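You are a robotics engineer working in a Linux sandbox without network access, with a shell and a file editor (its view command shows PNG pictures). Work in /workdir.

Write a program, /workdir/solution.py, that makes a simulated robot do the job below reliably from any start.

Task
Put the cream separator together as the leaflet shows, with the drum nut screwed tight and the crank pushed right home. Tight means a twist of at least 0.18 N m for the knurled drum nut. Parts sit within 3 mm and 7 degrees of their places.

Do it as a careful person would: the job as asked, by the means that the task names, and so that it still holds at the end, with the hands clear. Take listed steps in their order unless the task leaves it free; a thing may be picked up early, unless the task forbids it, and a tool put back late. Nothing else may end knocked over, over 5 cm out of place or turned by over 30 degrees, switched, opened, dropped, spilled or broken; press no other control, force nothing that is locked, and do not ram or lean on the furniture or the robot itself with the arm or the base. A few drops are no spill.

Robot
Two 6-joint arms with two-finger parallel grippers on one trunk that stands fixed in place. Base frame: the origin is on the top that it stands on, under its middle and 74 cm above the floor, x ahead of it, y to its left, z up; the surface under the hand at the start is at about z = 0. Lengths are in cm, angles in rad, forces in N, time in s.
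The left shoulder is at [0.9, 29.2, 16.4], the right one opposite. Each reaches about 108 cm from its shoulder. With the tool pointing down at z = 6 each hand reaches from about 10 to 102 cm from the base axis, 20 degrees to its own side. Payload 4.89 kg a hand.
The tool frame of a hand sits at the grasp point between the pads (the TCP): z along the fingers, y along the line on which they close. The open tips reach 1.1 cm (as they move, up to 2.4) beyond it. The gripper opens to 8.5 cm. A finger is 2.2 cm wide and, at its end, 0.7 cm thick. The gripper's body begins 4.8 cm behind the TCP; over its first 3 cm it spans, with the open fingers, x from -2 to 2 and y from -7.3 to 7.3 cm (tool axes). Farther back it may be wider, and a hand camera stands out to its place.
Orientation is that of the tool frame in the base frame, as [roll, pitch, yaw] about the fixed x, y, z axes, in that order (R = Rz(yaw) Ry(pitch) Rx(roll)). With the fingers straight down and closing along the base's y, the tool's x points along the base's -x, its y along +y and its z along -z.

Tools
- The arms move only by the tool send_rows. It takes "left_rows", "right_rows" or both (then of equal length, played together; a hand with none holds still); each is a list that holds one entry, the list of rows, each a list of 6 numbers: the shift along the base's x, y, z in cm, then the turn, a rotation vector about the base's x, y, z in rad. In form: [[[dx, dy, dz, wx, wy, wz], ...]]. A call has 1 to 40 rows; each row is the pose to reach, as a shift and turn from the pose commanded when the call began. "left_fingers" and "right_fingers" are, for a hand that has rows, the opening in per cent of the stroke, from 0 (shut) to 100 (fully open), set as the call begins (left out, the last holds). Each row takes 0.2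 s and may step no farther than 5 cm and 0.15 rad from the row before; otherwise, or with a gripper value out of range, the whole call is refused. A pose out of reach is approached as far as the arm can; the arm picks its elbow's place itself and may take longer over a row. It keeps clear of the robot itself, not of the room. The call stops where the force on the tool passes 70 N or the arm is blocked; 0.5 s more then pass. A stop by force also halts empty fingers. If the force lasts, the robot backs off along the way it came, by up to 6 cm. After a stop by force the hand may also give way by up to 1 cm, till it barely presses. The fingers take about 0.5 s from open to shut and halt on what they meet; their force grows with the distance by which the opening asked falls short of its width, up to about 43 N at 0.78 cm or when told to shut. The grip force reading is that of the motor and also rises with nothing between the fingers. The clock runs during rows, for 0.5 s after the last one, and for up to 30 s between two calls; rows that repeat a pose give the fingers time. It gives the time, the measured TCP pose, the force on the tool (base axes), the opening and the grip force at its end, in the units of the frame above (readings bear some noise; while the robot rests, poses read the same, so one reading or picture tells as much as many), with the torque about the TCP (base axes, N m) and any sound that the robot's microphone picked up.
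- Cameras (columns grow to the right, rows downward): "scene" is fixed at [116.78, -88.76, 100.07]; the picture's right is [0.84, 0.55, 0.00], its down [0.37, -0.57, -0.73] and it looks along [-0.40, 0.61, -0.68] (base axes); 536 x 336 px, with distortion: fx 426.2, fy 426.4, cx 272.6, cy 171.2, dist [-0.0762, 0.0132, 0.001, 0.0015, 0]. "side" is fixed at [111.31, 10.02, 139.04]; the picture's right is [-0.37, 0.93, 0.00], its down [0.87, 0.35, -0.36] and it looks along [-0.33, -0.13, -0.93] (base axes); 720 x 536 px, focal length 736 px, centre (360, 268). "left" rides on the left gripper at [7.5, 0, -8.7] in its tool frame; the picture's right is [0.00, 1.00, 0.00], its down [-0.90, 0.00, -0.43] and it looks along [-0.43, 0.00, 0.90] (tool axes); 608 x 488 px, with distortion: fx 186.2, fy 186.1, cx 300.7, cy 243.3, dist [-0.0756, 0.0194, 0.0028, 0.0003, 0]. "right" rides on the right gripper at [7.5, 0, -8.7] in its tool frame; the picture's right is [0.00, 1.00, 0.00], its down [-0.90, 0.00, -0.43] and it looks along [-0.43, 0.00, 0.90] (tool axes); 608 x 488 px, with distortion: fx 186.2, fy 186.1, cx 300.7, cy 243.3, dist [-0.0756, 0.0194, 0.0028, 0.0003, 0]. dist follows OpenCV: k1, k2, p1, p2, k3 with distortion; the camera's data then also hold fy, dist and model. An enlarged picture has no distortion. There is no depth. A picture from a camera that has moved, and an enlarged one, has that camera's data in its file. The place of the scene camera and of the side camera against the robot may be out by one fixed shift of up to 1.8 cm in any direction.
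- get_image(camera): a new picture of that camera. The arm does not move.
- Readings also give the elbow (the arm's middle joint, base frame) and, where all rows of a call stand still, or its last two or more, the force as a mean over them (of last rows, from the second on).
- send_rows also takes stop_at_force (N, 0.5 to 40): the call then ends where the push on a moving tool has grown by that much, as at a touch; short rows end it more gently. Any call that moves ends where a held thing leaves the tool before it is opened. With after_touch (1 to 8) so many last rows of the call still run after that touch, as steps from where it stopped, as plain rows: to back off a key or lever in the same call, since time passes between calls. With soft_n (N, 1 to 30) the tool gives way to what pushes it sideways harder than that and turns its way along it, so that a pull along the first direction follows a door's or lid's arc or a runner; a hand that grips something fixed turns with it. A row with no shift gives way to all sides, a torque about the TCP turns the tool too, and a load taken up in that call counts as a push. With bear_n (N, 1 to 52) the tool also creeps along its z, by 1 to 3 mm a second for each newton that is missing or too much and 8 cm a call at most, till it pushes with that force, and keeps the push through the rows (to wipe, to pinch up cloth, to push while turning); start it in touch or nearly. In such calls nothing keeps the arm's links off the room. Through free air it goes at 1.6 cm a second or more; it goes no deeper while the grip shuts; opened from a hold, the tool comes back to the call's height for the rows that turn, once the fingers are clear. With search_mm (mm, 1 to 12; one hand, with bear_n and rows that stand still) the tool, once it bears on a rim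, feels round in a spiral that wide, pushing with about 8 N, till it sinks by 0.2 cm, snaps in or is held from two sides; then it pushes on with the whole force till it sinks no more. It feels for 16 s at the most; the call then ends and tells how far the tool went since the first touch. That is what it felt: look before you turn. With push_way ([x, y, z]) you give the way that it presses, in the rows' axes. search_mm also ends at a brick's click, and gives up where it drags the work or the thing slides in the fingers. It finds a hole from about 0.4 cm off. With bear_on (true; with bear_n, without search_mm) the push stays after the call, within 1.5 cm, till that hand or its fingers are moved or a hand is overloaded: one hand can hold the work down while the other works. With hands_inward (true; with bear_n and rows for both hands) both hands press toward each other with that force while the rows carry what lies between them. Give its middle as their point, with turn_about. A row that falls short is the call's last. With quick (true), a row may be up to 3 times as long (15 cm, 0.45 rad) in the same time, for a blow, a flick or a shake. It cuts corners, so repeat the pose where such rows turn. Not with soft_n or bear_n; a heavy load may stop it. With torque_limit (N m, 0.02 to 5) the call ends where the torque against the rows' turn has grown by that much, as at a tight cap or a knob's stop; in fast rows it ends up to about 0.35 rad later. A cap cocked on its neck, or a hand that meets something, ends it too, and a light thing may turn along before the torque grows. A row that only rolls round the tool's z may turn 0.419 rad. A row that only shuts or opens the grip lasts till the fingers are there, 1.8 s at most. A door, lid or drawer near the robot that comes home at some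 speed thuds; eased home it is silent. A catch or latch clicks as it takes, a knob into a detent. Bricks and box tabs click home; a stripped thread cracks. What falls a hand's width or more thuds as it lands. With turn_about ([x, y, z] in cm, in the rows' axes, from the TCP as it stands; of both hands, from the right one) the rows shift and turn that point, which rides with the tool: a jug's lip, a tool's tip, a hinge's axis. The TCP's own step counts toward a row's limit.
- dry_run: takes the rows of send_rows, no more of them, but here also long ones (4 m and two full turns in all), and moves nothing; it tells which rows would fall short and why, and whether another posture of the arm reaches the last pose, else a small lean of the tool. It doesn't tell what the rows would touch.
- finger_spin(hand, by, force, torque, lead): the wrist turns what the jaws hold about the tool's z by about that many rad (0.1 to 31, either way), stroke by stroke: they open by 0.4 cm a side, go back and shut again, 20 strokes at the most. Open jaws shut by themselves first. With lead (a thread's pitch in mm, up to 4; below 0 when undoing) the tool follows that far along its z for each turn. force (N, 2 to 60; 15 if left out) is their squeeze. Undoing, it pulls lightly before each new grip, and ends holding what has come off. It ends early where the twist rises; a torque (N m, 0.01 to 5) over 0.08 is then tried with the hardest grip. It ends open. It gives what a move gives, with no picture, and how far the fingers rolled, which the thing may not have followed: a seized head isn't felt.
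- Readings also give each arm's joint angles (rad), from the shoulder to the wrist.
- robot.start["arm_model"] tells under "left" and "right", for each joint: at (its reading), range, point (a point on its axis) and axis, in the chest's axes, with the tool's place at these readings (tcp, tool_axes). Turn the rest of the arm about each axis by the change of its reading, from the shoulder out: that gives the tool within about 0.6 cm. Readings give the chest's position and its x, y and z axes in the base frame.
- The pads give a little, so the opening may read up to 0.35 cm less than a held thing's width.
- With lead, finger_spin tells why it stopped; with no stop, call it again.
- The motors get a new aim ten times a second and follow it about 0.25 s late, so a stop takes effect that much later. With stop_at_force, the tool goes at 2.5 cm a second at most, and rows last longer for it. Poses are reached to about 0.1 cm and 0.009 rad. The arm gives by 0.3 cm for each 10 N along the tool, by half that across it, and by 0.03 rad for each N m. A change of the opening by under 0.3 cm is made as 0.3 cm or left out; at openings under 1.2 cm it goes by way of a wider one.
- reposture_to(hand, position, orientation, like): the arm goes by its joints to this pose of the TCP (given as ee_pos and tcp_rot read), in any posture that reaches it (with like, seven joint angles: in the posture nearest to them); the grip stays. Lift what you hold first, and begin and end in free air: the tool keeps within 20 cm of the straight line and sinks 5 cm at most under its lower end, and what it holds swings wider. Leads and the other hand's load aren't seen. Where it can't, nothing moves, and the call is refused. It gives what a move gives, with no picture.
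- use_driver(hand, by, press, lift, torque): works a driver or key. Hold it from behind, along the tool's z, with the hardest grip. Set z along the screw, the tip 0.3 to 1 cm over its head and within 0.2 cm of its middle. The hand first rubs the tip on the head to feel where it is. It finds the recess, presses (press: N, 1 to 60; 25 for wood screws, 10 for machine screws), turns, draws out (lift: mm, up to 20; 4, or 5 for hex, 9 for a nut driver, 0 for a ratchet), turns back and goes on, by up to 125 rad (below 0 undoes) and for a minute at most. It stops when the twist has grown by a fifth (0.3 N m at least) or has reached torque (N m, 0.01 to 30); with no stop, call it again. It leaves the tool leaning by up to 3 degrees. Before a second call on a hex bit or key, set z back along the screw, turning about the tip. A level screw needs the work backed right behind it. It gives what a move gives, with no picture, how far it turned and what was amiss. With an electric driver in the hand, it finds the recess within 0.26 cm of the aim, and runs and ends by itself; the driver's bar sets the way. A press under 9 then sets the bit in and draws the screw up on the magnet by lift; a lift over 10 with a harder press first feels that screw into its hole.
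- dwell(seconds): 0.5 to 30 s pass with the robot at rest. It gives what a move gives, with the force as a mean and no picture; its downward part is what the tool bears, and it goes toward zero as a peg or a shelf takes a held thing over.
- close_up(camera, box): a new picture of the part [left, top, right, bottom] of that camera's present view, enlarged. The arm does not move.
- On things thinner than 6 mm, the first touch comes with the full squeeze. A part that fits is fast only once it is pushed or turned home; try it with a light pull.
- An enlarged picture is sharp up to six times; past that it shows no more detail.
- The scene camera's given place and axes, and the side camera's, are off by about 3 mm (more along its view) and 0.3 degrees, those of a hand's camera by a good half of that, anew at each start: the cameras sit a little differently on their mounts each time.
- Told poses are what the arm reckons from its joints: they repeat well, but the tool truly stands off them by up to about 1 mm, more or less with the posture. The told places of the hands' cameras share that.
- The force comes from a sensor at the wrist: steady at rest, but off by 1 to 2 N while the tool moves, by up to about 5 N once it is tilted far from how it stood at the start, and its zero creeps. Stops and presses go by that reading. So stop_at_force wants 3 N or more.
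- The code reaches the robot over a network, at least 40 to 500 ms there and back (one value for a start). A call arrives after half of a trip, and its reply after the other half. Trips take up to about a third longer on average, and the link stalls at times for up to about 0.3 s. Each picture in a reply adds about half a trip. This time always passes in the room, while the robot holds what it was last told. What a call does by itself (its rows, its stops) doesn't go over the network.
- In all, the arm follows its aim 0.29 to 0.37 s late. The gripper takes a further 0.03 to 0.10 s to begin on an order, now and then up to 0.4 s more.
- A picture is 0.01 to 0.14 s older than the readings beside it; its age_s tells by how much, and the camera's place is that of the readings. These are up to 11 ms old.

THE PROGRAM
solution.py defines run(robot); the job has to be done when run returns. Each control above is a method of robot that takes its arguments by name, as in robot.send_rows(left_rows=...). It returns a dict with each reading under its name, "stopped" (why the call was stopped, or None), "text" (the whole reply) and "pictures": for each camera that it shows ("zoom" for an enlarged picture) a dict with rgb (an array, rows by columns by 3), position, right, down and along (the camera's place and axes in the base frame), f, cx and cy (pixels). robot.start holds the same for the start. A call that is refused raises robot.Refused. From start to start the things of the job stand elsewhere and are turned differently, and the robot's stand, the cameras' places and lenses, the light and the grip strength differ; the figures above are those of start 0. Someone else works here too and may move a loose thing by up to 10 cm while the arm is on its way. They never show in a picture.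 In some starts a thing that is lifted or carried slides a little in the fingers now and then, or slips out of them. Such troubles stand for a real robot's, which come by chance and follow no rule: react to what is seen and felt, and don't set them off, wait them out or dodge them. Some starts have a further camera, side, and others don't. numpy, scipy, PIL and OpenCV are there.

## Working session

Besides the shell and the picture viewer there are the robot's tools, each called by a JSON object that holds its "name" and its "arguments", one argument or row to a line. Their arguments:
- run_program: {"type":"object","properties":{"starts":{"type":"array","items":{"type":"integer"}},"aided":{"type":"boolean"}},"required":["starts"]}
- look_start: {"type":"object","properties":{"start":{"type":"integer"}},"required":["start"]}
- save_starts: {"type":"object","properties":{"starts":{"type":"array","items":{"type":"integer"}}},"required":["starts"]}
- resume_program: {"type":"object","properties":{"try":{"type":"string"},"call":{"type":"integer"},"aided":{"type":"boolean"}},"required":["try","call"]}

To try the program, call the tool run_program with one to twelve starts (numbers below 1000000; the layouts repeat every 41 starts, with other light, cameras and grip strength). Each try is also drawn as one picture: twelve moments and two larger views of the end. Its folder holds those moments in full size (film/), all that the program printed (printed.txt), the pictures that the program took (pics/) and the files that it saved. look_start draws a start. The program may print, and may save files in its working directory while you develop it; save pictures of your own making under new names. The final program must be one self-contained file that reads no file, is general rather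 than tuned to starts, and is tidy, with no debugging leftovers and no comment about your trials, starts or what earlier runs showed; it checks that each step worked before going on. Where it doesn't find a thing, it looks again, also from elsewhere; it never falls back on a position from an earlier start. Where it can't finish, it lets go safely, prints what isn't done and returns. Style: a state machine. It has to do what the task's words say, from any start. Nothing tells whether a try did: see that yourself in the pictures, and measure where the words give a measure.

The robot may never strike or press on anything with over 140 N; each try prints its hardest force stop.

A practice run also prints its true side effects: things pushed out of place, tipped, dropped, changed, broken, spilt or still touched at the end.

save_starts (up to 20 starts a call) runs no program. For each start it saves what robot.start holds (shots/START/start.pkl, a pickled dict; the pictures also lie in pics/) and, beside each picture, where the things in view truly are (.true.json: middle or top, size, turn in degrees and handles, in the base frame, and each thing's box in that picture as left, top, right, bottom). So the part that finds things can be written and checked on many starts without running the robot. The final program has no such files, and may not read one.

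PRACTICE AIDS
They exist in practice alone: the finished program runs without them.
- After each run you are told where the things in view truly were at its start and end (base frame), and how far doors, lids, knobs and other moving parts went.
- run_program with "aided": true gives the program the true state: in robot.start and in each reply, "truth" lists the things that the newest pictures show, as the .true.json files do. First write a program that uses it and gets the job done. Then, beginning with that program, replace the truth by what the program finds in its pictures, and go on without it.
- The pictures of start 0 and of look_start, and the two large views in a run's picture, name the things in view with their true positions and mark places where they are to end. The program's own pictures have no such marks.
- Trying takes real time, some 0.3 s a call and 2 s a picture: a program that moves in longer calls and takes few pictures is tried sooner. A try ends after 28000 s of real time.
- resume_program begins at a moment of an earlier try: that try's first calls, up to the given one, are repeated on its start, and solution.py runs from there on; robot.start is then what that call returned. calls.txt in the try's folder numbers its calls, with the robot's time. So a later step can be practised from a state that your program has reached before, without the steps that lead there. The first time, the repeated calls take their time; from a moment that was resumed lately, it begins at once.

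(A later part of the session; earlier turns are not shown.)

```bash
cd /workdir/dev; cat c_vis.py f_find.py d_arm.py
```

```text
# ------------------------------------------------------------------ vision

class View:
    """An enlarged picture (these have no distortion) and the place of its camera."""

    def __init__(self, picture, correction=None, known=None):
        self.rgb = np.ascontiguousarray(picture["rgb"])
        right, along = unit(picture["right"]), unit(picture["along"])
        right = unit(right - along * (right @ along))
        self.camera = Pose(picture["position"], np.c_[right, np.cross(along, right), along])
        if correction is not None:
            self.camera = self.camera @ correction
        self.f, self.centre = float(picture["f"]), np.array([picture["cx"], picture["cy"]], float) - PIXEL_MIDDLE
        self.size = np.array(self.rgb.shape[1::-1])
        self.known = np.ones(self.rgb.shape[:2], bool) if known is None else known
        self.blinds = []  # shapes and poses that hide a part of the picture
        self.tone = cv2.GaussianBlur(np.sqrt(self.rgb.astype(np.float32) + 8), (0, 0), 0.8)
        slope = np.linalg.norm(self.tone[::4, 2::4] - self.tone[::4, :-2:4], axis=2) / 2
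        self.grain = float(np.quantile(slope[self.known[::4, 2::4]], 0.4)) + 0.02

    @property
    def eye(self):
        return self.camera.p

    def project(self, points):
        q = (np.asarray(points, float) - self.camera.p) @ self.camera.R
        return self.centre + self.f * q[..., :2] / np.maximum(q[..., 2:], 1e-3)

    def rays(self, pixels):
        q = (np.asarray(pixels, float) - self.centre) / self.f
        return np.concatenate([q, np.ones_like(q[..., :1])], -1) @ self.camera.R.T

    def on_plane(self, pixels, height):
        rays = self.rays(pixels)
        return self.eye + rays * (height - self.eye[2]) / rays[..., 2:]

    def scale(self, point):
        """Pixels to the cm at this point."""
        return self.f / max((point - self.eye) @ self.camera.axis, 1.0)

    def shows(self, pixels, margin=3):
        inside = ((pixels >= margin) & (pixels <= self.size - 1 - margin)).all(axis=-1)
        column, row = np.clip(pixels, 0, self.size - 1).astype(int).T
        return inside & self.known[row, column]

    def sample(self, image, pixels):
        pixels = np.asarray(pixels, np.float32)
        flat = pixels.reshape(len(pixels), -1, 2)
        values = cv2.remap(image, flat, None, cv2.INTER_LINEAR, borderMode=cv2.BORDER_REPLICATE)
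        return values.reshape(pixels.shape[:-1] + image.shape[2:])

    def edge_profiles(self, pixels, normals, reach):
        """How clear an edge is (0 to 1) at each whole step of -reach..reach pixels along the normals."""
        along = normals[:, ::-1] * [1, -1]
        grid = (pixels[:, None, None] + np.arange(-reach - 2, reach + 3)[:, None, None] * normals[:, None, None]
                + np.array([-2.0, 0.0, 2.0])[:, None] * along[:, None, None])
        tone = self.sample(self.tone, grid)
        mean = tone.mean(axis=2)
        across = np.linalg.norm(mean[:, 2:] - mean[:, :-2], axis=2) / 2
        lengthwise = np.linalg.norm(tone[:, 1:-1, 2] - tone[:, 1:-1, 0], axis=2) / 4
        before, here, after = across[:, :-2], across[:, 1:-1], across[:, 2:]
        peak = (here > before) & (here >= after)
        offset = np.arange(-reach, reach + 1) + 0.5 * (after - before) / np.maximum(2 * here - before - after, 1e-6) * peak
        strength = np.maximum(here - 1.5 * lengthwise[:, 1:-1] - self.grain, 0)
        return offset, peak * strength / (strength + 2.5 * self.grain)


PIXEL_MIDDLE = 0.5


class Fit:
    """A shape's pose, with the share of its edges that the pictures confirm."""

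    def __init__(self, pose, support=0.0, count=0):
        self.pose, self.support, self.count = pose, support, count


def seen_edges(shape, pose, view, others):
    return shape.edges(pose, view.eye, max(6.0 / view.scale(pose(shape.middle)), 0.12), [*view.blinds, *others])


def edge_terms(shape, pose, view, blur, model):
    """Pairs a shape's edges with the picture's: world points, pixel normals, offsets, weights and matches."""
    scale = view.scale(pose(shape.middle))
    points, ways = model
    world = pose(points)
    pixels = view.project(world)
    normals = unit(view.project(world + 0.01 * ways @ pose.R.T) - pixels)[:, ::-1] * [1, -1]
    inside = view.shows(pixels)
    if inside.sum() < 4:
        return None
    world, pixels, normals = world[inside], pixels[inside], normals[inside]
    sigma = max(blur * scale, 0.9)
    offset, clear = view.edge_profiles(pixels, normals, int(np.ceil(2.5 * sigma)))
    like = clear * np.exp(-0.5 * (offset / sigma) ** 2)
    total = like.sum(axis=1)
    return world, normals, (like * offset).sum(axis=1) / (total + 1e-9), total / (total + 0.25) / sigma ** 2, like.max(axis=1)


def pixel_slopes(view, world, normals):
    """How far each point's image moves along its normal for a shift of the point."""
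    q = (world - view.eye) @ view.camera.R
    slopes = np.c_[normals, -(normals * q[:, :2]).sum(axis=1) / q[:, 2]] * (view.f / q[:, 2:])
    return slopes @ view.camera.R.T


def fit_shape(shape, pose, views, free, others=(), blurs=(0.2, 0.1, 0.05, 0.025), frame=np.eye(3)):
    """Moves a shape till its edges lie on those of the pictures.

    free gives how far the pose is in doubt: three shifts and three turns in the axes of frame.
    """
    start, free = pose, np.asarray(free, float)
    support, count = 0.0, 0
    for blur in blurs:
        models = [seen_edges(shape, pose, view, others) for view in views]
        for _ in range(6):
            drift = np.r_[(pose.p - start.p) @ frame, rotvec_of(pose.R @ start.R.T) @ frame] / np.maximum(free, 1e-9)
            H, g, likes = np.eye(6), -drift * (free > 0), [np.zeros(0)]
            for view, model in zip(views, models):
                terms = edge_terms(shape, pose, view, blur, model)
                if terms:
                    world, normals, offset, weight, like = terms
                    slopes = pixel_slopes(view, world, normals)
                    J = np.c_[slopes @ frame, np.cross(world - pose.p, slopes) @ frame] * free
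                    H, g = H + 0.25 * (J.T * weight) @ J, g + 0.25 * J.T @ (weight * offset)
                    likes.append(like)
            step = 1.4 * np.linalg.solve(H, g) * free
            pose = pose.shifted(frame @ step[:3]).turned(turn(frame @ step[3:]))
            likes = np.concatenate(likes)
            support, count = float(likes.mean()) if len(likes) else 0.0, len(likes)
            if np.linalg.norm(step[:3]) + shape.radius * np.linalg.norm(step[3:]) < 0.04 * blur:
                break
    return Fit(pose, support, count)


def calibrate(shape, pose, views):
    """Finds how a hand's camera truly sits on its mount, from views of one thing that stands level."""
    free = np.array([0.5, 0.5, 0.03, 0, 0, 0.05, 0.2, 0.2, 0.3, 0.004, 0.004, 0.004])
    told, total, correction = [view.camera for view in views], np.zeros(12), Pose()
    for blur in np.repeat([0.25, 0.15, 0.08, 0.04, 0.025], 4):
        H, g = np.eye(12), -total
        for view in views:
            terms = edge_terms(shape, pose, view, blur, seen_edges(shape, pose, view, ()))
            if terms:
                world, normals, offset, weight, _ = terms
                slopes, R = pixel_slopes(view, world, normals), view.camera.R
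                J = np.c_[slopes, np.cross(world - pose.p, slopes), -slopes @ R, -np.cross(world - view.eye, slopes) @ R]
                H, g = H + 0.02 * ((J * free).T * weight) @ (J * free), g + 0.02 * (J * free).T @ (weight * offset)
        step = np.linalg.solve(H, g)
        total, step = total + step, step * free
        pose, correction = pose.shifted(step[:3]).turned(turn(step[3:6])), correction @ Pose(step[6:9], turn(step[9:]))
        for view, camera in zip(views, told):
            view.camera = camera @ correction
    return pose, correction



# ----------------------------------------------------------------- finding

CELL = 0.28  # the step of the search over the bench
BINS = 12  # edge directions told apart
LEVELS = (0.0, 0.8, 1.7)  # of the bench, the tray and the pegs' shoulders


class TopView(View):
    """Pictures taken from one place, joined into one that looks straight down."""

    def __init__(self, views, scale=14.0):
        eye = views[0].eye
        corners = np.vstack([view.on_plane(view.size * [[0, 0], [0, 1], [1, 0], [1, 1]], 0) for view in views])
        low, high = np.maximum(corners.min(axis=0), eye - 42), np.minimum(corners.max(axis=0), eye + 42)
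        size = ((high - low)[1::-1] * scale).astype(int)
        grid = np.stack(np.meshgrid(np.arange(size[0]), np.arange(size[1])), -1)
        ground = np.concatenate([low[:2] + grid[..., ::-1] / scale, np.zeros(grid.shape[:2] + (1,))], -1)
        total, weights = np.zeros(grid.shape[:2] + (3,), np.float32), np.zeros(grid.shape[:2], np.float32)
        for view in views:
            pixels = view.project(ground).astype(np.float32)
            weight = np.clip(np.minimum(pixels, view.size - 1 - pixels).min(axis=2), 0, 30).astype(np.float32) ** 2
            total += weight[..., None] * cv2.remap(view.rgb, pixels, None, cv2.INTER_CUBIC, borderMode=cv2.BORDER_REPLICATE)
            weights += weight
        rgb = (total / np.maximum(weights, 1e-6)[..., None]).astype(np.uint8)
        cx, cy = (eye - low)[1::-1] * scale + PIXEL_MIDDLE
        super().__init__(dict(rgb=rgb, position=eye, right=Y, along=-Z, f=scale * eye[2], cx=cx, cy=cy), known=weights > 9)
        self.blinds = views[0].blinds

    def evidence(self):
        """For each direction, how clear the nearest edge is (0 to 254); 255 where the picture shows nothing."""
        gx, gy = (cv2.Sobel(self.tone, cv2.CV_32F, *order, scale=1 / 8) for order in ((1, 0), (0, 1)))
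        xx, yy, xy = (gx * gx).sum(2), (gy * gy).sum(2), (gx * gy).sum(2)
        angle, size = 0.5 * np.arctan2(2 * xy, xx - yy), np.sqrt(np.hypot(xx - yy, 2 * xy))
        grid = np.stack(np.meshgrid(np.arange(self.size[0]), np.arange(self.size[1])), -1)
        across = np.stack([np.cos(angle), np.sin(angle)], -1)
        peak = (size >= self.sample(size, grid + across)) & (size >= self.sample(size, grid - across))
        strength = np.maximum(size - 1.5 * self.grain, 0) * peak
        clear = strength / (strength + 3 * self.grain)
        blind = cv2.erode(np.pad(self.known[1:-1, 1:-1], 1).astype(np.uint8), np.ones((9, 9))) == 0
        maps = []
        for k in range(BINS):
            aligned = clear * np.exp(-0.5 * (wrap(angle - k * np.pi / BINS, np.pi) / 0.22) ** 2)
            spread = cv2.blur(cv2.dilate(aligned.astype(np.float32), np.ones((5, 5))), (3, 3))
            maps.append(np.where(blind, 255, spread * 254).astype(np.uint8))
        return np.array(maps)

    def without(self, things):
        """This picture, less what these things cover; for the leaflet that takes in its easel."""
        rest, known = copy.copy(self), self.known.astype(np.uint8)
        for thing in things:
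            solids = [thing.pose(piece.place(piece.skin(1.0))) for piece in thing.shape.pieces]
            if thing.part is leaflet:
                solids = [np.vstack([solids[0] * [1, 1, top] + 1.5 * side * Y for top in (0, 1) for side in (-1, 1)])]
            for solid in solids:
                cv2.fillConvexPoly(known, cv2.convexHull(self.project(solid).astype(np.int32)), 0)
        rest.known = known > 0
        rest.__dict__.pop("evidence", None)
        return rest

    def scores(self, shape, pose, xs, ys):
        """How well the shape's edges show with it shifted to each x and y; NaN where too much of it is out of view."""
        pose = Pose([xs.mean(), ys.mean(), pose.p[2]], pose.R)
        points, ways = shape.edges(pose, self.eye, max(shape.radius / 14, 0.3))
        keep = np.linspace(0, len(points) - 1, min(len(points), 160 if shape.radius > 15 else 90)).astype(int)
        world, ways = pose(points[keep]), ways[keep] @ pose.R.T
        along = self.project(world + 0.01 * ways) - self.project(world)
        bins = np.round(np.arctan2(-along[:, 0], along[:, 1]) * BINS / np.pi).astype(int) % BINS
        gain = self.f / (self.eye[2] - world[:, 2:])
        rows = self.centre[1] + gain * (world[:, :1] + xs - pose.p[0] - self.eye[0])
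        columns = self.centre[0] + gain * (world[:, 1:2] + ys - pose.p[1] - self.eye[1])
        rows = np.clip(rows + 0.5, 0, self.size[1] - 1).astype(np.int32) + (bins[:, None] * self.size[1]).astype(np.int32)
        columns = np.clip(columns + 0.5, 0, self.size[0] - 1).astype(np.int32)
        values = self.evidence.take((rows * np.int32(self.size[0]))[:, :, None] + columns[:, None, :])
        blind = (values == 255).sum(axis=0, dtype=np.int32)
        total, count = values.sum(axis=0, dtype=np.int32) - 255 * blind, len(keep) - blind
        return np.where(count > (0.3 if shape.radius > 15 else 0.55) * len(keep), total / 254 / (count + 0.1 * blind + 1e-9), np.nan)


def resting(shape, R, level=0.0):
    """The pose with these axes whose lowest point is at this level."""
    return Pose(Z * (level - (shape.hull @ R[2]).min()), R)


def rests(part, thorough):
    """The turns in which to look for a part."""
    if part in FIXTURES:
        return [turn(Z * yaw) for yaw in np.radians(np.arange(-40, 41, 2) if thorough else np.arange(-6, 7, 1.5))]
    tilts = part.tilts
    if thorough and part not in (stand, stopper):
        tilts = np.union1d(tilts, np.radians([0, 22, 45, 68, 90, 112, 135, 158, 180]))
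    found = []
    for tilt in tilts:
        lying = abs(np.sin(tilt)) > 0.1
        period = FULL if lying else 0 if part.core else part.period
        reach = np.linalg.norm(((part.shape.hull - part.shape.middle) @ turn(X * tilt).T)[:, :2], axis=1).max()
        count = int(np.clip(period * reach / 0.6, 1, 36))
        found += [turn(Z * period * k / count) @ turn(X * tilt) for k in range(count)]
    return found


def scan(part, views, area, thorough):
    """The likeliest poses of a part in an area (two corners), best first."""
    shape, peaks = part.core or part.shape, []
    xs, ys = (np.arange(low, high, CELL) for low, high in zip(*area))
    tiles = [(i, j) for i in np.array_split(np.arange(len(xs)), len(xs) // 90 + 1)
             for j in np.array_split(np.arange(len(ys)), len(ys) // 90 + 1)]
    levels = LEVELS[:1 if part in FIXTURES or part is stand else 3 if part in (seal, disc, brass_cone) or thorough else 2]
    for R in rests(part, thorough):
        pose, maps = resting(shape, R, np.mean(levels)), []
        for view in views:
            maps.append(np.full((len(xs), len(ys)), np.nan, np.float32))
            for i, j in tiles:
                maps[-1][np.ix_(i, j)] = view.scores(shape, pose, xs[i], ys[j])
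        middle = pose(shape.middle)
        for level in levels:
            shifted, rise = [], level - np.mean(levels)
            for view, scores in zip(views, maps):
                gain = rise / (view.eye[2] - middle[2] - rise)
                shift = gain * (np.array([xs[0], ys[0]]) + middle[:2] - view.eye[:2]) / CELL
                warp = np.array([[1 + gain, 0, shift[1]], [0, 1 + gain, shift[0]]])
                shifted.append(cv2.warpAffine(scores, warp, scores.shape[::-1], borderValue=np.nan,
                                              flags=cv2.INTER_NEAREST | cv2.WARP_INVERSE_MAP))
            joint = np.nansum(shifted, axis=0) / (np.isfinite(shifted).sum(axis=0) + 0.15).astype(np.float32)
            i, j = np.nonzero((joint >= cv2.dilate(joint, np.ones((7, 7)))) & (joint > 0.15))
            for k in np.argsort(-joint[i, j])[:3 * part.count + 4]:
                peaks.append((joint[i[k], j[k]], pose.shifted([xs[i[k]], ys[j[k]], rise])))
    found = []
    for score, pose in sorted(peaks, key=lambda peak: -peak[0]):
        if all(np.linalg.norm((pose(shape.middle) - other(shape.middle))[:2]) > 1.2 or (pose.axis @ other.axis) < 0.8
               or (part.period and not part.core and abs(pose.R[:, 0] @ other.R[:, 0]) < 0.8) for other in found):
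            found.append(pose)
            if len(found) >= 2 * part.count + 8:
                break
    return found


def colour_fits(part, pose, views):
    """Whether the pictures show the part's colour where it would stand."""
    samples, usual = [], np.median([np.median(view.rgb[::8, ::8].max(axis=2)[view.known[::8, ::8]]) for view in views])
    for view in views:
        points = pose(part.shape.points[::max(len(part.shape.points) // 250, 1)])
        seen = ~part.shape.hides(pose, points + 0.05 * unit(view.eye - points), view.eye)
        pixels = view.project(points[seen] * 0.9 + 0.1 * pose(part.shape.middle))
        pixels = pixels[view.shows(pixels)]
        if len(pixels):
            samples.append(view.sample(view.rgb, pixels).reshape(-1, 3))
    if not samples:
        return False
    r, g, b = np.vstack(samples).T + 6.0
    red, yellow = np.median((r - g) / r), np.median((g - b) / g)
    plain, shade = red < 0.3 and yellow < 0.36, np.quantile(r, 0.3) / usual
    colour_fits.last = red, yellow, shade
    return {"plain": plain, "dark": plain and shade < 0.8, "brass": yellow > 0.4, "red": red > 0.3 and red > yellow,
            "any": True}[part.colour]


class Thing:
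    """One thing on the bench."""

    def __init__(self, part, pose, support=1.0):
        self.part, self.shape, self.pose, self.support = part, part.shape, pose, support

    @property
    def middle(self):
        return self.pose(self.shape.middle)

    @property
    def points(self):
        return self.pose(self.shape.points)

    @property
    def bottom(self):
        return float(self.pose(self.shape.hull)[:, 2].min())

    @property
    def top(self):
        return float(self.pose(self.shape.hull)[:, 2].max())

    def footprint(self):
        return set(map(tuple, np.floor(self.points[:, :2] / 0.7).astype(int).tolist()))


def best_turn(part, pose, views):
    """The pose turned about its axis to where the part's edges show best."""
    turned = [pose @ Pose(R=turn(Z * yaw)) for yaw in np.arange(0, part.period, 0.1)]
    return max(turned, key=lambda p: np.nansum([view.scores(part.shape, p, p.p[:1], p.p[1:2]) for view in views]))


def refine(part, pose, views, free=(0.4, 0.4, 0.4, 0.15, 0.15, 0.15)):
    """Fits a pose that the scan has found."""
    if part.core:
        pose = best_turn(part, fit_shape(part.core, pose, views, (0.4, 0.4, 0.1, 0, 0, 0), blurs=(0.25, 0.12)).pose, views)
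    if part in FIXTURES or part is stand:
        pose, free = Pose(pose.p * [1, 1, 0], pose.R), (0.4, 0.4, 0.03, 0, 0, 0.03)
    fit = fit_shape(part.shape, pose, views, free, blurs=(0.3, 0.15, 0.07))
    return Thing(part, fit.pose, fit.support)


def candidates(wanted, views, area, taken, thorough):
    """What in an area may be one of the wanted things (one entry for each)."""
    found = []
    for part in dict.fromkeys(wanted):
        poses = [pose for pose in scan(part, views, area, thorough) if colour_fits(part, pose, views)]
        found += [refine(part, pose, views) for pose in poses[:2 * wanted.count(part) + 3 + 5 * thorough]]
    for holder in [thing.pose(HOLDER) for thing in taken if thing.part is tray and stopper in wanted]:
        if (area[0] < holder[:2]).all() and (holder[:2] < area[1]).all():
            pose = best_turn(stopper, Pose(holder), views)
            found.append(refine(stopper, pose, views, (0.2, 0.2, 0.02, 0.02, 0.02, 0.15)))
    return found


def best_of(things, wanted, taken, support):
    """The best-supported of these things that are wanted and leave room for each other and for those taken."""
    wanted, chosen = list(wanted), []
    covered = [thing.footprint() for thing in taken if thing.part not in FIXTURES]
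    for thing in sorted(things, key=lambda thing: -thing.support):
        ground = thing.footprint()
        if (thing.part in wanted and thing.support > support and -0.8 < thing.bottom < 4
                and all(len(ground & other) < 0.45 * min(len(ground), len(other)) for other in covered)):
            wanted.remove(thing.part)
            chosen.append(thing)
            covered += [] if thing.part in FIXTURES else [ground]
    return chosen


def find(wanted, sights, taken=(), rounds=((False, 0.5), (False, 0.33), (True, 0.33))):
    """Looks for the wanted things in sights (pairs of views and an area), each round in what is still unexplained."""
    wanted, found = list(wanted), []
    for thorough, support in rounds:
        known = [thing for thing in [*taken, *found] if thing.part not in (tray, mat, pedestal)]
        seen = [thing for views, area in sights if wanted
                for thing in candidates(wanted, [view.without(known) for view in views], area, taken, thorough)]
        for thing in best_of(seen, wanted, known, support):
            wanted.remove(thing.part)
            found.append(thing)
    return found

# -------------------------------------------------------------------- arms

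class Arm:
    """An arm's kinematics, from the model that the robot gives."""

    JOINTS = [0, 1, 3, 4, 5, 6]

    def __init__(self, start, side):
        model = start["arm_model"][side]
        chest = Pose(start["chest position"], np.transpose(start["chest axes"]))
        self.home = np.array(model["at"])[self.JOINTS]
        self.low, self.high = np.array(model["range"])[self.JOINTS].T
        self.points = chest(np.array(model["point"])[self.JOINTS])
        self.axes = unit(np.array(model["axis"])[self.JOINTS]) @ chest.R.T
        axes = Rotation.from_matrix(np.transpose(model["tool_axes"])).as_matrix()
        self.tool = chest @ Pose(model["tcp"], axes)

    def chain(self, joints):
        """The joints' points and axes, and the tool's pose."""
        R, shift, points, axes = np.eye(3), np.zeros(3), [], []
        for point, axis, angle in zip(self.points, self.axes, joints - self.home):
            points.append(R @ point + shift)
            axes.append(R @ axis)
            R = R @ turn(axis * angle)
            shift = points[-1] - R @ point
        return np.array(points), np.array(axes), Pose(shift, R) @ self.tool

    def solve(self, goal, seed=None):
        """Joint angles for a pose of the tool, with the elbow up, or None."""
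        if seed is None:
            upright_goal = Pose(goal.p - 24 * goal.axis - 24 * Z, swing(goal.axis, -Z) @ goal.R)
            seed = self.home.copy()
            swung = heading(upright_goal.p - self.points[0]) - heading(self.tool.p - self.points[0])
            seed[0] += swung * self.axes[0, 2]
            seed[5] += (upright_goal.yaw - self.tool.yaw - swung) * self.axes[5, 2]
        joints = np.array(seed, float)
        for _ in range(25):
            points, axes, tool = self.chain(joints)
            error = np.r_[(goal.p - tool.p) / 30, cv2.Rodrigues(goal.R @ tool.R.T)[0].ravel()]
            if np.abs(error).max() < 1e-3:
                joints[5] = wrap(joints[5])
                inside = (joints > self.low + 0.06).all() and (joints < self.high - 0.06).all()
                sound = joints[2] > 0.35 and np.sin(joints[4]) * np.sign(self.home[4]) > 0.3
                return joints if inside and sound else None
            J = np.c_[np.cross(axes, tool.p - points) / 30, axes].T
            step = np.linalg.solve(J.T @ J + 1e-4 * np.eye(6), J.T @ error)
            joints += step / max(1.0, np.abs(step).max() / 0.5)
        return None

    def links(self, joints):
        """Spheres (middles, radii) that cover the arm from its shoulder to the gripper's body."""
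        (base, shoulder, elbow, wrist1, wrist2, flange), _, tool = self.chain(joints)
        side = unit(shoulder - base)
        forearm, wrist3 = elbow - 13.1 * side, flange - 10 * tool.axis
        capsules = [(base, shoulder + 2 * side, 6), (shoulder, elbow, 5), (elbow + side, forearm + 2 * side, 5.5),
                    (forearm, wrist1, 3.9), (wrist1, wrist2, 4.3), (wrist2, wrist3, 4.3),
                    (wrist3 - 2 * tool.axis, flange, 4.3)]
        spheres = np.vstack([np.c_[np.linspace(a, b, n), np.full(n, radius)] for a, b, radius in capsules
                             for n in [int(np.linalg.norm(b - a) / 2.5) + 2]])
        return spheres[:, :3], spheres[:, 3]
```

```bash
cd /workdir/dev; cat e_hand.py g_plan.py
```

```text
class Hand:
    """One arm with its gripper and camera."""

    def __init__(self, link, side):
        self.link, self.side = link, side
        start = link.robot.start
        self.arm = Arm(start, side)
        picture = start["pictures"][side]
        self.lens = float(picture["f"]), np.array([picture["cx"], picture["cy"]]), np.array(picture["rgb"].shape[1::-1])
        self.mount = self.pose.inv() @ View(picture).camera
        self.correction = Pose()  # of the camera's place on its mount
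        self.held = None  # the thing in the fingers
        self.hold = Pose()  # its pose in the tool's frame

    def reading(self, name):
        return np.array(self.link.last[f"{self.side}_{name}"], float)

    @property
    def pose(self):
        return Pose(self.reading("ee_pos"), Rotation.from_euler("xyz", self.reading("tcp_rot")).as_matrix())

    @property
    def joints(self):
        return self.reading("joint angles")[Arm.JOINTS]

    @property
    def opening(self):
        return float(self.reading("gripper_width"))

    @property
    def force(self):
        return self.reading("mean force" if f"{self.side}_mean force" in self.link.last else "contact_force")

    @property
    def camera(self):
        return self.pose @ self.mount @ self.correction

    @property
    def load(self):
        """The pose of the held thing."""
        return self.pose @ self.hold

    def play(self, poses, opening=None, **options):
        """Sends poses as rows. Gives why the hand stopped early, or None."""
        if opening is not None:
            options[f"{self.side}_fingers"] = float(np.clip(opening / 8.5 * 100, 0, 100))
        start = self.pose
        while poses:
            rows = []
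            for pose in poses[:40]:
                w = rotvec_of(pose.R @ start.R.T)
                if rows and np.linalg.norm(w) > 2.9:
                    break
                rows.append([float(v) for v in np.r_[pose.p - start.p, w]])
            stopped = self.link.call("send_rows", **{f"{self.side}_rows": [rows]}, **options)["stopped"]
            if stopped:
                return stopped
            poses, start = poses[len(rows):], poses[len(rows) - 1]
        return None

    def move(self, *legs, step=4.0, opening=None, **options):
        """Goes through legs, each a pose or a list of poses, easing off at the end of each."""
        poses, here = [], self.pose
        for leg in legs:
            poses += eased([here] + (leg if isinstance(leg, list) else [leg]), step)
            here = poses[-1]
        return self.play(poses + [here], opening, **options)

    def creep(self, goal, way, marks=(), force=4.0):
        """Goes to goal against the direction way till the tool meets something; slowly at the end and at marks."""
        left = float((self.pose.p - goal.p) @ way)
        poses = eased([self.pose, goal.shifted(way * left)], 0.6)
        while left > 0:
            slow = min(abs(left - mark) for mark in (0, *marks))
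            left = max(left - np.clip(slow - 0.35, 0.1, 0.45), 0)
            poses.append(goal.shifted(way * left))
        return self.play(poses + [goal], stop_at_force=force)

    def bear(self, way, force, rows=5, **options):
        """Presses along way with this force."""
        return self.play([self.pose] * rows, bear_n=force, push_way=[float(v) for v in way], **options)

    def fingers(self, opening):
        return self.play([self.pose] * 3, opening)

    def look(self, points, margin=1.0):
        """An enlarged picture that takes in these points."""
        f, centre, size = self.lens
        q = self.camera.inv()(np.atleast_2d(points))
        depth = np.maximum(q[:, 2:], 3.0)
        pixels, pad = centre + f * q[:, :2] / depth, f * margin / depth
        low, high = np.clip((pixels - pad).min(axis=0), 0, size), np.clip((pixels + pad).max(axis=0), 0, size)
        half = size / 2 * np.clip(((high - low) / size).max(), 1 / 6, 1)
        middle = np.clip((low + high) / 2, half, size - half)
        box = [int(round(v)) for v in np.r_[middle - half, middle + half]]
        view = View(self.link.call("close_up", camera=self.side, box=box)["pictures"]["zoom"], self.correction)
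        view.blinds = [(gripper(self.opening), self.pose)]
        return view


def pointing_down(position, yaw=0.0):
    return Pose(position, turn(Z * yaw) @ DOWN)


def eased(path, step, turn_step=0.13):
    """Poses for rows along a path, with short rows at both ends."""
    lengths = [max(np.linalg.norm(b.p - a.p) / step, np.linalg.norm(rotvec_of(b.R @ a.R.T)) / turn_step, 1e-6)
               for a, b in zip(path, path[1:])]
    marks = np.r_[0, np.cumsum(lengths)]
    for count in range(1, 400):
        speeds = np.minimum(np.minimum(np.arange(count) + 1, count - np.arange(count)) * 0.34, 1)
        if speeds.sum() >= marks[-1]:
            break
    poses = []
    for mark in np.cumsum(speeds) / speeds.sum() * marks[-1]:
        i = min(np.searchsorted(marks, mark), len(lengths)) - 1
        poses.append(path[i].toward(path[i + 1], (mark - marks[i]) / lengths[i]))
    return poses


class Link:
    """The connection to the robot; keeps the newest readings."""

    def __init__(self, robot):
        self.robot, self.last = robot, robot.start

    def call(self, control, **arguments):
        reply = getattr(self.robot, control)(**arguments)
        self.last = reply if "left_ee_pos" in reply else {**self.last, **reply}
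        return reply


# ---------------------------------------------------------------- planning

STEEPEST = np.radians(76)  # the tool's greatest lean from the vertical


class Space:
    """The room that the things and the other arm leave to a hand."""

    def __init__(self, hand, other_arm, other_joints, things):
        self.hand, self.arm = hand, hand.arm
        self.slabs = [(thing.pose, thing.shape.pieces[0]) for thing in things if thing.part in (tray, mat)]
        clouds = [thing.points[thing.shape.points[:, 2] > 1] if thing.part in (tray, mat) else thing.points
                  for thing in things if thing.part is not leaflet]
        solid = np.vstack([*clouds, -100 * Z])
        paper = np.vstack([*[thing.points[::3] for thing in things if thing.part is leaflet], -100 * Z])
        self.points = np.vstack([solid, paper])
        self.tree, self.solid, self.paper = cKDTree(self.points), cKDTree(solid), cKDTree(paper)
        self.other, self.other_radii = other_arm.links(other_joints)
        hand_points = other_arm.chain(other_joints)[2](gripper(8.5).points[::100])
        self.other = np.vstack([self.other, hand_points])
        self.other_radii = np.r_[self.other_radii, np.ones(len(hand_points))]

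    def floor(self, points, margin=0.3):
        """The height of the bench, the tray or the mat under each point."""
        height = np.zeros(len(points))
        for pose, slab in self.slabs:
            local = pose.inv()(points)[:, :2]
            inside = ((local > slab.low[:2] - margin) & (local < slab.high[:2] + margin)).all(axis=1)
            height[inside] = slab.high[2]
        return height

    def headroom(self, points):
        """How far the lowest of these points is over what lies under it."""
        low = points[points[:, 2] < points[:, 2].min() + 1]
        return float((low[:, 2] - self.floor(low)).min())

    def gripper_room(self, tool, opening):
        """The least distance from the gripper to a thing, up to 1."""
        shape = gripper(opening)
        near = tool.inv()(self.points[self.tree.query_ball_point(tool(shape.middle), shape.radius + 1)])
        near = near[((near > shape.hull.min(axis=0) - 1) & (near < shape.hull.max(axis=0) + 1)).all(axis=1)]
        return float(shape.distance(Pose(), near).min(initial=1.0))

    def room(self, points):
        """The least distance from these points to a thing, the bench or the other arm, up to 3."""
        things = self.tree.query(points, distance_upper_bound=3)[0].min()
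        arm = (np.linalg.norm(points[::12, None] - self.other, axis=2) - self.other_radii).min() - 3
        return min(things, self.headroom(points), arm, 3.0)

    def arm_room(self, joints):
        """The least room round the arm's links. The upper arm can't always keep wholly clear of the leaflet."""
        middles, radii = self.arm.links(joints)
        other = (np.linalg.norm(middles[:, None] - self.other, axis=2) - self.other_radii).min(axis=1) - 3
        paper = self.paper.query(middles)[0] - radii
        paper = np.where(radii >= 5, np.maximum(paper, 3.5 + 0.4 * paper), paper + 0.5)
        return float(min(paper.min(), (np.min([self.solid.query(middles)[0], other, middles[:, 2] - 0.8], axis=0) - radii).min()))

    def posture(self, tool, shifts, sweep=0.0):
        """The joints for a pose that the arm can take and leave by these shifts, and what the posture costs; or None."""
        joints = self.arm.solve(tool)
        if joints is None or joints[5] + sweep > self.arm.high[5] - 0.1:
            return None
        shifted = [self.arm.solve(tool.shifted(shift), joints) for shift in shifts]
        if any(other is None for other in shifted):
            return None
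        room = min(self.arm_room(other) for other in [joints, *shifted])
        spare = np.minimum(joints - self.arm.low, self.arm.high - joints).min()
        stretch = crowding(joints[2] - 0.35, 0.5) + crowding(abs(np.sin(joints[4])) - 0.3, 0.3)
        return (joints, crowding(room, 4) + crowding(spare, 0.5) + stretch) if room > 0.5 else None


def crowding(room, wanted):
    """What it costs to have less room than wanted."""
    return 3 * np.maximum(1 - room / wanted, 0) ** 2


def lean_of(tool):
    return np.pi - tool.tilt


class Plan:
    """A pose for the tool and what it costs, with the joints for it, the grip and the thing's pose in the tool."""

    def __init__(self, cost, tool, joints, grip=None, hold=None):
        self.cost, self.tool, self.joints, self.grip, self.hold = cost, tool, joints, grip, hold


def plan_release(space, grip, hold, poses, back, joints, sweep=0.0, good=0.0):
    """The best of these poses in which to let a held thing go. It comes to them from back (a vector) away."""
    tools = [pose @ hold.inv() for pose in poses]
    start, best = space.arm.chain(joints)[2], None
    tools.sort(key=lambda tool: np.linalg.norm(rotvec_of(tool.R @ start.R.T)))
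    for tool in tools:
        if lean_of(tool) > STEEPEST or space.headroom(tool(gripper(grip.open).hull)) < 0.05:
            continue
        posture = space.posture(tool, [back + 2 * Z, 5 * grip.way_out(tool)], sweep)
        if posture is None:
            continue
        cost = posture[1] + 0.08 * np.abs(posture[0] - joints).sum() + 0.3 * lean_of(tool)
        if best and cost >= best.cost:
            continue
        shifts = [0.3 * unit(back), 0.35 * back, 0.7 * back, back, 3 * grip.way_out(tool)]
        room = min(space.gripper_room(tool.shifted(shift), grip.open) for shift in shifts)
        cost += crowding(room, 0.5)
        if room > 0.08 and (best is None or cost < best.cost):
            best = Plan(cost, tool, posture[0], grip, hold)
            if cost < good:
                break
    return best


def plan_seating(space, grip, hold, step, machine, joints, good=0.0):
    """How to bring a held part to its place on the machine (a pose). One that is to be turned is held end on."""
    if step.sweep and hold.axis[2] > -0.99:
        return None
    seat = machine @ step.seat.shifted(step.way * step.drop)
    poses = [seat @ Pose(R=turn(Z * yaw)) for yaw in np.arange(0, FULL - 0.01, step.part.period or np.pi / 8)]
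    return plan_release(space, grip, hold, poses, machine.R @ step.way * (step.travel - step.drop), joints, step.sweep, good)


def free_spots(space, thing, bench):
    """A few flat places with room for this thing, best first. bench outlines what is known of the bench."""
    low, high = bench.min(axis=0), bench.max(axis=0)
    spots = np.stack(np.meshgrid(np.arange(low[0], high[0], 2), np.arange(low[1], high[1], 2), [0.0]), -1).reshape(-1, 3)
    planes, reach = ConvexHull(bench).equations, min(thing.shape.radius, 4)
    spots[:, 2] = space.floor(spots, reach + 1)
    room = cKDTree(space.points[:, :2]).query(spots[:, :2])[0] - reach
    usable = ((spots[:, :2] @ planes[:, :2].T + planes[:, 2]) < 1).all(axis=1) & (room > 2)
    usable &= spots[:, 2] == space.floor(spots, -reach - 1)
    overhead = space.tree.query(spots + 18 * Z)[0]
    cost = 0.03 * np.linalg.norm(spots - thing.middle, axis=1) + crowding(room, 7) + crowding(overhead, 22)
    chosen = []
    for spot in spots[usable][np.argsort(cost[usable])]:
        if len(chosen) < 4 and all(np.linalg.norm(spot - other) > 12 for other in chosen):
            chosen.append(spot)
    return chosen


def set_downs(space, grip, hold, part, rests, spots, joints, good=0.0):
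    """Ways to put a held thing down in one of rests, or as near to it as can be; each with the better rests."""
    for rank, R in enumerate(rests):
        fingers = R @ hold.R[2]
        excess = max(np.arccos(np.clip(-fingers[2], -1, 1)) - np.radians(58), 0)
        if excess and part in (stopper, crank):
            continue
        R = turn(unit(np.cross(fingers, -Z)) * excess) @ R
        for spot in spots:
            poses = [resting(part.shape, turn(Z * yaw) @ R, 0.15) for yaw in np.arange(12) * FULL / 12]
            poses = [pose.shifted(spot - pose(part.shape.middle) * [1, 1, 0]) for pose in poses]
            while plan := plan_release(space, grip, hold, poses, 3 * Z, joints, good=good):
                plan.cost += 3 * excess + 8 * bool(rank)
                yield plan, rests[:min(rank, 1)]
                poses = [pose for pose in poses if np.linalg.norm(rotvec_of((pose @ hold.inv()).R @ plan.tool.R.T)) > 1.2]


def plan_grasp(space, thing, grips, onward=lambda plan: 0.0):
    """The best way to take a thing. onward gives the cost of what follows from a plan, or None."""
    pose, options = thing.pose, []
    if thing.part.period == 0 and pose.tilt > 0.05:
        pose = pose @ Pose(R=turn(Z * heading(np.cross(pose.R.T @ Z, Z))))
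    for grip in grips:
        for cost, local in grip.holds:
            tool = pose @ local
            if lean_of(tool) < STEEPEST - 0.25 and abs(tool.R[2, 1]) < 0.45:
                options.append((cost + lean_of(tool) ** 2 + 2 * abs(tool.R[2, 1]), tool, grip))
    best, points = None, thing.points
    for cost, tool, grip in sorted(options, key=lambda option: option[0]):
        if best and cost + 0.25 >= best.cost:
            break
        if min(space.headroom(tool(gripper(w).hull)) for w in (grip.open, grip.width)) < 0.04:
            continue
        out = grip.way_out(tool)
        if min(gripper(grip.open).distance(tool.shifted(out * d), points).min() for d in (0, 1, 2.5)) < 0.03:
            continue
        room = min(space.gripper_room(tool.shifted(shift), grip.open) for shift in (0 * out, 2 * out, 4 * out, 2.5 * Z))
        cost += crowding(room, 1.0)
        posture = None if room < 0.12 or (best and cost >= best.cost) else space.posture(tool, [6 * Z, 6 * out])
        if posture is None:
            continue
        cost += posture[1] + 0.05 * abs(posture[0][5] - space.hand.joints[5])
        plan = Plan(cost, tool, posture[0], grip, tool.inv() @ pose)
        more = None if best and cost >= best.cost else onward(plan)
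        if more is not None and (best is None or cost + more < best.cost):
            best = plan
            best.cost += more
    return best


def plan_route(space, goal, opening, joints=None):
    """Legs that take the hand, and what it holds, up, across and down to goal by the lowest clear way; or None."""
    hand, arm = space.hand, space.arm
    joints = arm.solve(goal, joints)
    body = gripper(max(opening, hand.opening)).points[::7]
    if hand.held:
        body = np.vstack([body, hand.hold(hand.held.shape.points[::3])])

    def corners(pose, seed):
        for rise in (0, 2, 4.5, 8, 12, 17, 23, 30) if seed is not None else ():
            corner = pose.shifted(Z * rise)
            seed = arm.solve(corner, seed)
            if seed is None or (rise and space.arm_room(seed) < 0):
                return
            if space.room(corner(body)) > 0.5:
                yield rise, corner, seed

    def across(first, last):
        (_, a, from_joints), (_, b, to_joints) = first, last
        count = int(max(np.linalg.norm(b.p - a.p) / 2, np.abs(to_joints - from_joints).max() / 0.15)) + 2
        between = np.linspace(from_joints, to_joints, count + 1)[1:-1]
        poses = [arm.chain(joints)[2] for joints in between]
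        for i in sorted(range(len(poses)), key=lambda i: (i % 4, abs(i - count / 2))):
            from_ends = min(np.linalg.norm(poses[i].p - end.p) + 8 * np.linalg.norm(rotvec_of(poses[i].R @ end.R.T))
                            for end in (a, b))
            if space.room(poses[i](body)) < min(0.4 + 0.3 * from_ends, 2) or space.arm_room(between[i]) < 0.3:
                return None
        return [*poses, b]

    pairs = itertools.product(corners(hand.pose, hand.joints), corners(goal, joints))
    for first, last in sorted(pairs, key=lambda pair: pair[0][0] + pair[1][0]):
        path = across(first, last)
        if path:
            return [first[1]] * (first[0] > 0) + [path] + [goal] * (last[0] > 0)
    return None
```

```bash
cd /workdir/dev; sed -n 1,290p h_job.py
```

```text
# --------------------------------------------------------------- the job

State = enum.Enum("State", "SURVEY CHOOSE SEARCH APPROACH TIP GRIP SET_DOWN CARRY AIM INSERT TIGHTEN RELEASE "
                           "PUSH_HOME CHECK INSPECT FINISH END")

SIDES = {"left": 1, "right": -1}
AREAS = {"left": np.array([(16, -3), (82, 58)]), "right": np.array([(16, -60), (82, 3)])}
SEEN = 0.33  # the share of a part's edges that a close look must confirm
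TRIES = 8  # for each step
TIGHT = 0.3  # N m
THREAD = 1.5  # mm a turn
WIDE = (0.4, 0.2, 0.1, 0.05, 0.025)  # blurs for a fit from a rough guess
FIXTURE_ROUNDS = ((False, 0.25), (True, 0.2))
TIPPED = 0.15  # rad, of the seal on its pedestal


def raised(ring):
    """The level pose that a seal takes as its highest point is pinched, once it is tipped on its pedestal."""
    if ring.tilt < TIPPED:
        return upright(ring.p + 0.75 * Z)
    high = level(heading(-ring.axis))
    return upright(ring.p + 2.82 * (unit(high - ring.axis * (high @ ring.axis)) - high), heading(high))


class Job:
    """The state machine. Each state is a method that gives the next state."""

    def __init__(self, robot):
        self.link = Link(robot)
        self.hands = [Hand(self.link, side) for side in ("right", "left")]
        self.hand = self.hands[0]
        self.fixtures, self.loose = [], []
        self.machine = None  # the stand with what has been put on it
        self.bench = None  # points (x, y) that are known to be on the bench
        self.done = 0  # steps of the leaflet
        self.tries, self.searches, self.misses, self.shunned = 0, 0, 0, []
        self.target, self.plan = None, None

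    def run(self):
        state = State.SURVEY
        while state is not State.END:
            try:
                state = getattr(self, state.name.lower())()
            except self.link.robot.Refused as refusal:
                print("The robot refused a call:", refusal)
                state = State.END if state is State.FINISH else State.FINISH

    # ---- helpers

    @property
    def step(self):
        return STEPS[self.done]

    @property
    def way(self):
        """The direction from which the present part comes to its place."""
        return self.machine.pose.R @ self.step.way

    def space(self, hand=None, without=None):
        """The room round a hand, with one thing left out."""
        hand = hand or self.hand
        things = [thing for thing in [*self.fixtures, self.machine, *self.loose] if thing not in (None, without)]
        other = self.hands[hand is self.hands[0]]
        return Space(hand, other.arm, other.joints if hand is self.hand else other.arm.solve(self.parking(other)), things)

    def travel(self, goal, opening=None, joints=None):
        """Takes the working hand to a pose by a clear way. Tells whether it got there."""
        hand = self.hand
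        legs = plan_route(self.space(), goal, opening or 0.0, joints)
        if legs is None:
            return False
        hand.move(*legs, step=3.0 if hand.held else 4.5, opening=opening)
        return np.linalg.norm(hand.pose.p - goal.p) < 1 and np.linalg.norm(rotvec_of(goal.R @ hand.pose.R.T)) < 0.1

    def parking(self, hand):
        return pointing_down((42, 58 * SIDES[hand.side], 42))

    def use(self, hand):
        """Parks the working hand, if it is another, and works with this one from now on."""
        if hand is not self.hand:
            self.travel(self.parking(self.hand))
            self.hand = hand

    def overlook(self, shift=(0, 0)):
        """Pictures of the working hand's half of the bench, from two places."""
        side, sights = SIDES[self.hand.side], []
        for x, y, middle in ((57, 32, 30), (53, 9, 13)):
            if self.travel(pointing_down((x + shift[0], (y + shift[1]) * side, 42)), 8.5):
                sights.append([self.hand.look([[x + a, middle * side + y + b, 0] for a in (-15.5, 15.5) for b in (-18, 18)], 0)
                               for x in (33.5, 64) for y in (-17.5, 17.5)])
        return sights

    def calibrate_camera(self):
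        """Looks at the bare stand from all round to learn how the working hand's camera sits."""
        views = []
        for height, yaw in ((27, -2), (15, -2), (15, 0), (27, 0), (27, 2), (15, 2)):
            if self.travel(pointing_down(self.machine.pose.p + Z * height, yaw), 8.5):
                views.append(self.hand.look(self.machine.points, 0.5))
        self.machine.pose, self.hand.correction = calibrate(STAND, self.machine.pose, views)

    def missing(self):
        """The parts that are still to be put on and whose places aren't known."""
        wanted = [step.part for step in STEPS[self.done:]]
        for thing in self.loose:
            if thing.part in wanted:
                wanted.remove(thing.part)
        return wanted

    def retry(self, why):
        """Begins the step anew with empty fingers."""
        print(f"{self.step.part.name}: {why}")
        self.hand.held = None
        self.tries += 1
        return State.CHOOSE if self.tries < TRIES else State.FINISH

    def holds(self):
        """Whether the fingers still stand as wide as the part."""
        return abs(self.hand.opening - self.plan.grip.width) < 0.3

    def lost(self):
        print(f"{self.step.part.name}: it has left the fingers")
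        self.hand.held = None
        self.hand.move(self.hand.pose.shifted(Z * 3), step=1.5)
        return State.INSPECT

    def best_grasp(self, hand, thing, rests=None):
        """The best way for a hand to take a thing: straight to its place, or else to put it down in one of rests."""
        space, grips = self.space(hand, without=thing), thing.part.grips
        spots, rests = free_spots(space, thing, self.bench), thing.part.rests if rests is None else rests
        if self.on_pedestal(thing):
            thing, grips = Thing(seal, raised(thing.pose)), RAISED_WALL if thing.pose.tilt > TIPPED else grips

        def onward(plan):
            cost = 1.5 * sum(np.linalg.norm(rotvec_of(plan.tool.R @ R.T)) < 0.5 for R in self.shunned)
            seating = plan_seating(space, plan.grip, plan.hold, self.step, self.machine.pose, plan.joints, good=0.5)
            if seating:
                return cost + seating.cost
            for down, _ in set_downs(space, plan.grip, plan.hold, thing.part, rests, spots, plan.joints, good=1.5):
                return cost + down.cost + 4
            return None

        return plan_grasp(space, thing, grips, onward)

    def best_set_down(self):
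        """Where to put the held thing down so that the next grasp gets further."""
        hand, part, space, first = self.hand, self.hand.held.part, self.space(), None
        spots = free_spots(space, Thing(part, hand.load), self.bench)
        for plan, better in itertools.islice(set_downs(space, self.plan.grip, hand.hold, part, part.rests, spots, hand.joints), 9):
            lying, first = Thing(part, plan.tool @ hand.hold), first or plan
            if not part.period or any(self.best_grasp(taker, lying, better) for taker in self.hands):
                return plan
        return first

    def on_pedestal(self, thing):
        return thing.part is seal and any(fixture.part is pedestal and np.linalg.norm(thing.middle - fixture.middle) < 1.6
                                          for fixture in self.fixtures)

    def measure(self, thing):
        """Looks closely at a thing under the hand and notes its pose. Tells whether it is there."""
        hand, space = self.hand, self.space(without=thing)
        others = [(other.shape, other.pose) for other in [*self.fixtures, self.machine, *self.loose]
                  if other is not thing and other.part is not leaflet
                  and np.linalg.norm(other.middle - thing.middle) < other.shape.radius + thing.shape.radius + 4]
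        views, spin = [hand.look(thing.points, 1.2)], 0.1 * bool(thing.part.period)
        fit = fit_shape(thing.shape, thing.pose, views, (0.5, 0.5, 0.1, 0.1, 0.1, spin), others, WIDE, thing.pose.R)
        if fit.support < SEEN * 0.7:
            return False
        levels = [*space.floor(fit.pose(thing.shape.hull)), 1.7 if thing.part in (seal, disc, brass_cone) else 0.0]
        rest = min(levels, key=lambda height: abs(height - fit.pose.p[2]))
        if fit.pose.tilt < 0.06 and abs(rest - fit.pose.p[2]) < 0.4:
            flat = Pose(fit.pose.p + views[0].rays(views[0].project(fit.pose.p)) * (rest - fit.pose.p[2])
                        / views[0].rays(views[0].project(fit.pose.p))[2], swing(fit.pose.axis, Z) @ fit.pose.R)
            level_fit = fit_shape(thing.shape, flat, views, (0.2, 0.2, 0.02, 0, 0, spin), others)
            if level_fit.support > max(fit.support - 0.07, SEEN):
                thing.pose = level_fit.pose
                return True
        for yaw in (1.2, -1.2, 0.6, -0.6):
            aside = hand.pose.turned(turn(Z * yaw), thing.middle)
            joints = hand.arm.solve(aside, hand.joints)
            if joints is not None and self.travel(aside, joints=joints):
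                views.append(hand.look(fit.pose(thing.shape.hull), 1.0))
                break
        fit = fit_shape(thing.shape, fit.pose, views, (0.4, 0.4, 0.4, 0.1, 0.1, spin), others, WIDE, fit.pose.R)
        thing.pose = fit.pose
        return fit.support > SEEN

    def stand_off(self, plan, thing, distance):
        """Takes the open hand to where its finger tips are this far short of the thing."""
        out = plan.grip.way_out(plan.tool)
        inside = (thing.points @ out).max() - (plan.tool(gripper(plan.grip.open).hull) @ out).min()
        return self.travel(plan.tool.shifted(out * (min(inside, 3.5) + distance)), plan.grip.open, plan.joints)

    def reach_for(self, plan, thing):
        """Brings the open fingers round a thing. Tells whether they got there."""
        hand, out = self.hand, plan.grip.way_out(plan.tool)
        if not self.stand_off(plan, thing, 1.0):
            return False
        hand.creep(plan.tool, out)
        if np.linalg.norm(hand.pose.p - plan.tool.p) < 0.2:
            return True
        hand.move(hand.pose.shifted(out * 3), step=1.5)
        return False

    def let_go(self, distance):
        """Opens the fingers and draws them off."""
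        hand, grip = self.hand, self.plan.grip
        hand.fingers(grip.open)
        hand.held = None
        hand.move(hand.pose.shifted(grip.way_out(hand.pose) * distance), step=2.0)

    # ---- states

    def survey(self):
        """Finds the stand, learns both cameras' places on it, and finds all other things."""
        right, left = self.hands
        self.hand = left
        self.use(right)
        for shift in ((0, 0), (-6, -5), (5, 6)):
            sights = {}
            for hand in self.hands:
                self.use(hand)
                sights[hand] = self.overlook(shift)
            middle = [TopView(views[-1]) for views in sights.values() if views]
            self.fixtures = find([leaflet], [(middle, np.array([(20, -20), (48, 30)]))], (), FIXTURE_ROUNDS)
            found = find([stand], [(middle, np.array([(30, -20), (75, 32)]))], self.fixtures)
            if found:
                break
        else:
            return State.FINISH
        self.machine, halves = found[0], []
        for hand in (left, right):
            self.use(hand)
            self.calibrate_camera()
            for view in itertools.chain(*sights[hand]):
                view.camera = view.camera @ hand.correction
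            halves.append(([TopView(views) for views in sights[hand]], AREAS[hand.side]))
        for part, (views, _), area in zip((mat, tray), halves, ([(35, 15), (70, 55)], [(25, -50), (55, -10)])):
            self.fixtures += find([part], [(views, np.array(area))], self.fixtures, FIXTURE_ROUNDS)
        self.fixtures += [Thing(pedestal, thing.pose) for thing in self.fixtures if thing.part is tray]
        self.loose = find(self.missing(), halves, [*self.fixtures, self.machine])
        self.bench = np.vstack([thing.pose(thing.shape.hull)[:, :2] for thing in [*self.fixtures, self.machine, *self.loose]
                                if thing.part is not leaflet])
        return State.CHOOSE

    def choose(self):
        """Picks the thing, the hand and the grasp for the present step."""
        things = [thing for thing in self.loose if thing.part is self.step.part]
        if not things:
            return State.SEARCH
        options = []
        for thing in sorted(things, key=lambda thing: thing.pose.tilt + 0.01 * np.linalg.norm(thing.middle - self.machine.middle)):
            for hand in sorted(self.hands, key=lambda hand: -SIDES[hand.side] * thing.middle[1]):
                cost = 0.5 * (hand is not self.hand) + 0.04 * max(-SIDES[hand.side] * thing.middle[1], 0)
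                plan = None if options and cost + 1 > min(options)[0] else self.best_grasp(hand, thing)
                if plan:
                    options.append((cost + plan.cost, len(options), hand, thing, plan))
            if options and min(options)[0] < 2:
                break
        if not options:
            self.loose.remove(things[0])
            return self.retry("no way to take it")
        _, _, hand, self.target, self.plan = min(options)
        self.use(hand)
        return State.APPROACH

    def search(self):
        """Looks over the bench again, each time from other places, for what is gone or has been moved."""
        shift = ((0, 0), (-7, -6), (6, 5), (7, -7), (-6, 6))[self.searches % 5]
        self.searches += 1
        for hand in sorted(self.hands, key=lambda hand: hand is not self.hand):
            self.use(hand)
            views, area = [TopView(views) for views in self.overlook(shift)], AREAS[hand.side]
            for thing in list(self.loose):
                fit = fit_shape(thing.shape, thing.pose, views, (0.1, 0.1, 0.1, 0.03, 0.03, 0.03),
                                [(self.machine.shape, self.machine.pose)], (0.15, 0.07))
                if fit.count > 60 and fit.support < 0.6 * thing.support:
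                    self.loose.remove(thing)
            self.loose += find(self.missing(), [(views, area)], [*self.fixtures, self.machine, *self.loose])
            if any(thing.part is self.step.part for thing in self.loose):
                return State.CHOOSE
        return self.retry("not found")

    def approach(self):
        """Goes over the thing, looks whether and just how it lies there, and plans the grasp anew."""
        thing, plan = self.target, self.plan
        if not self.stand_off(plan, thing, 3.5):
            self.shunned.append(plan.tool.R)
            return self.retry("no way to it")
```

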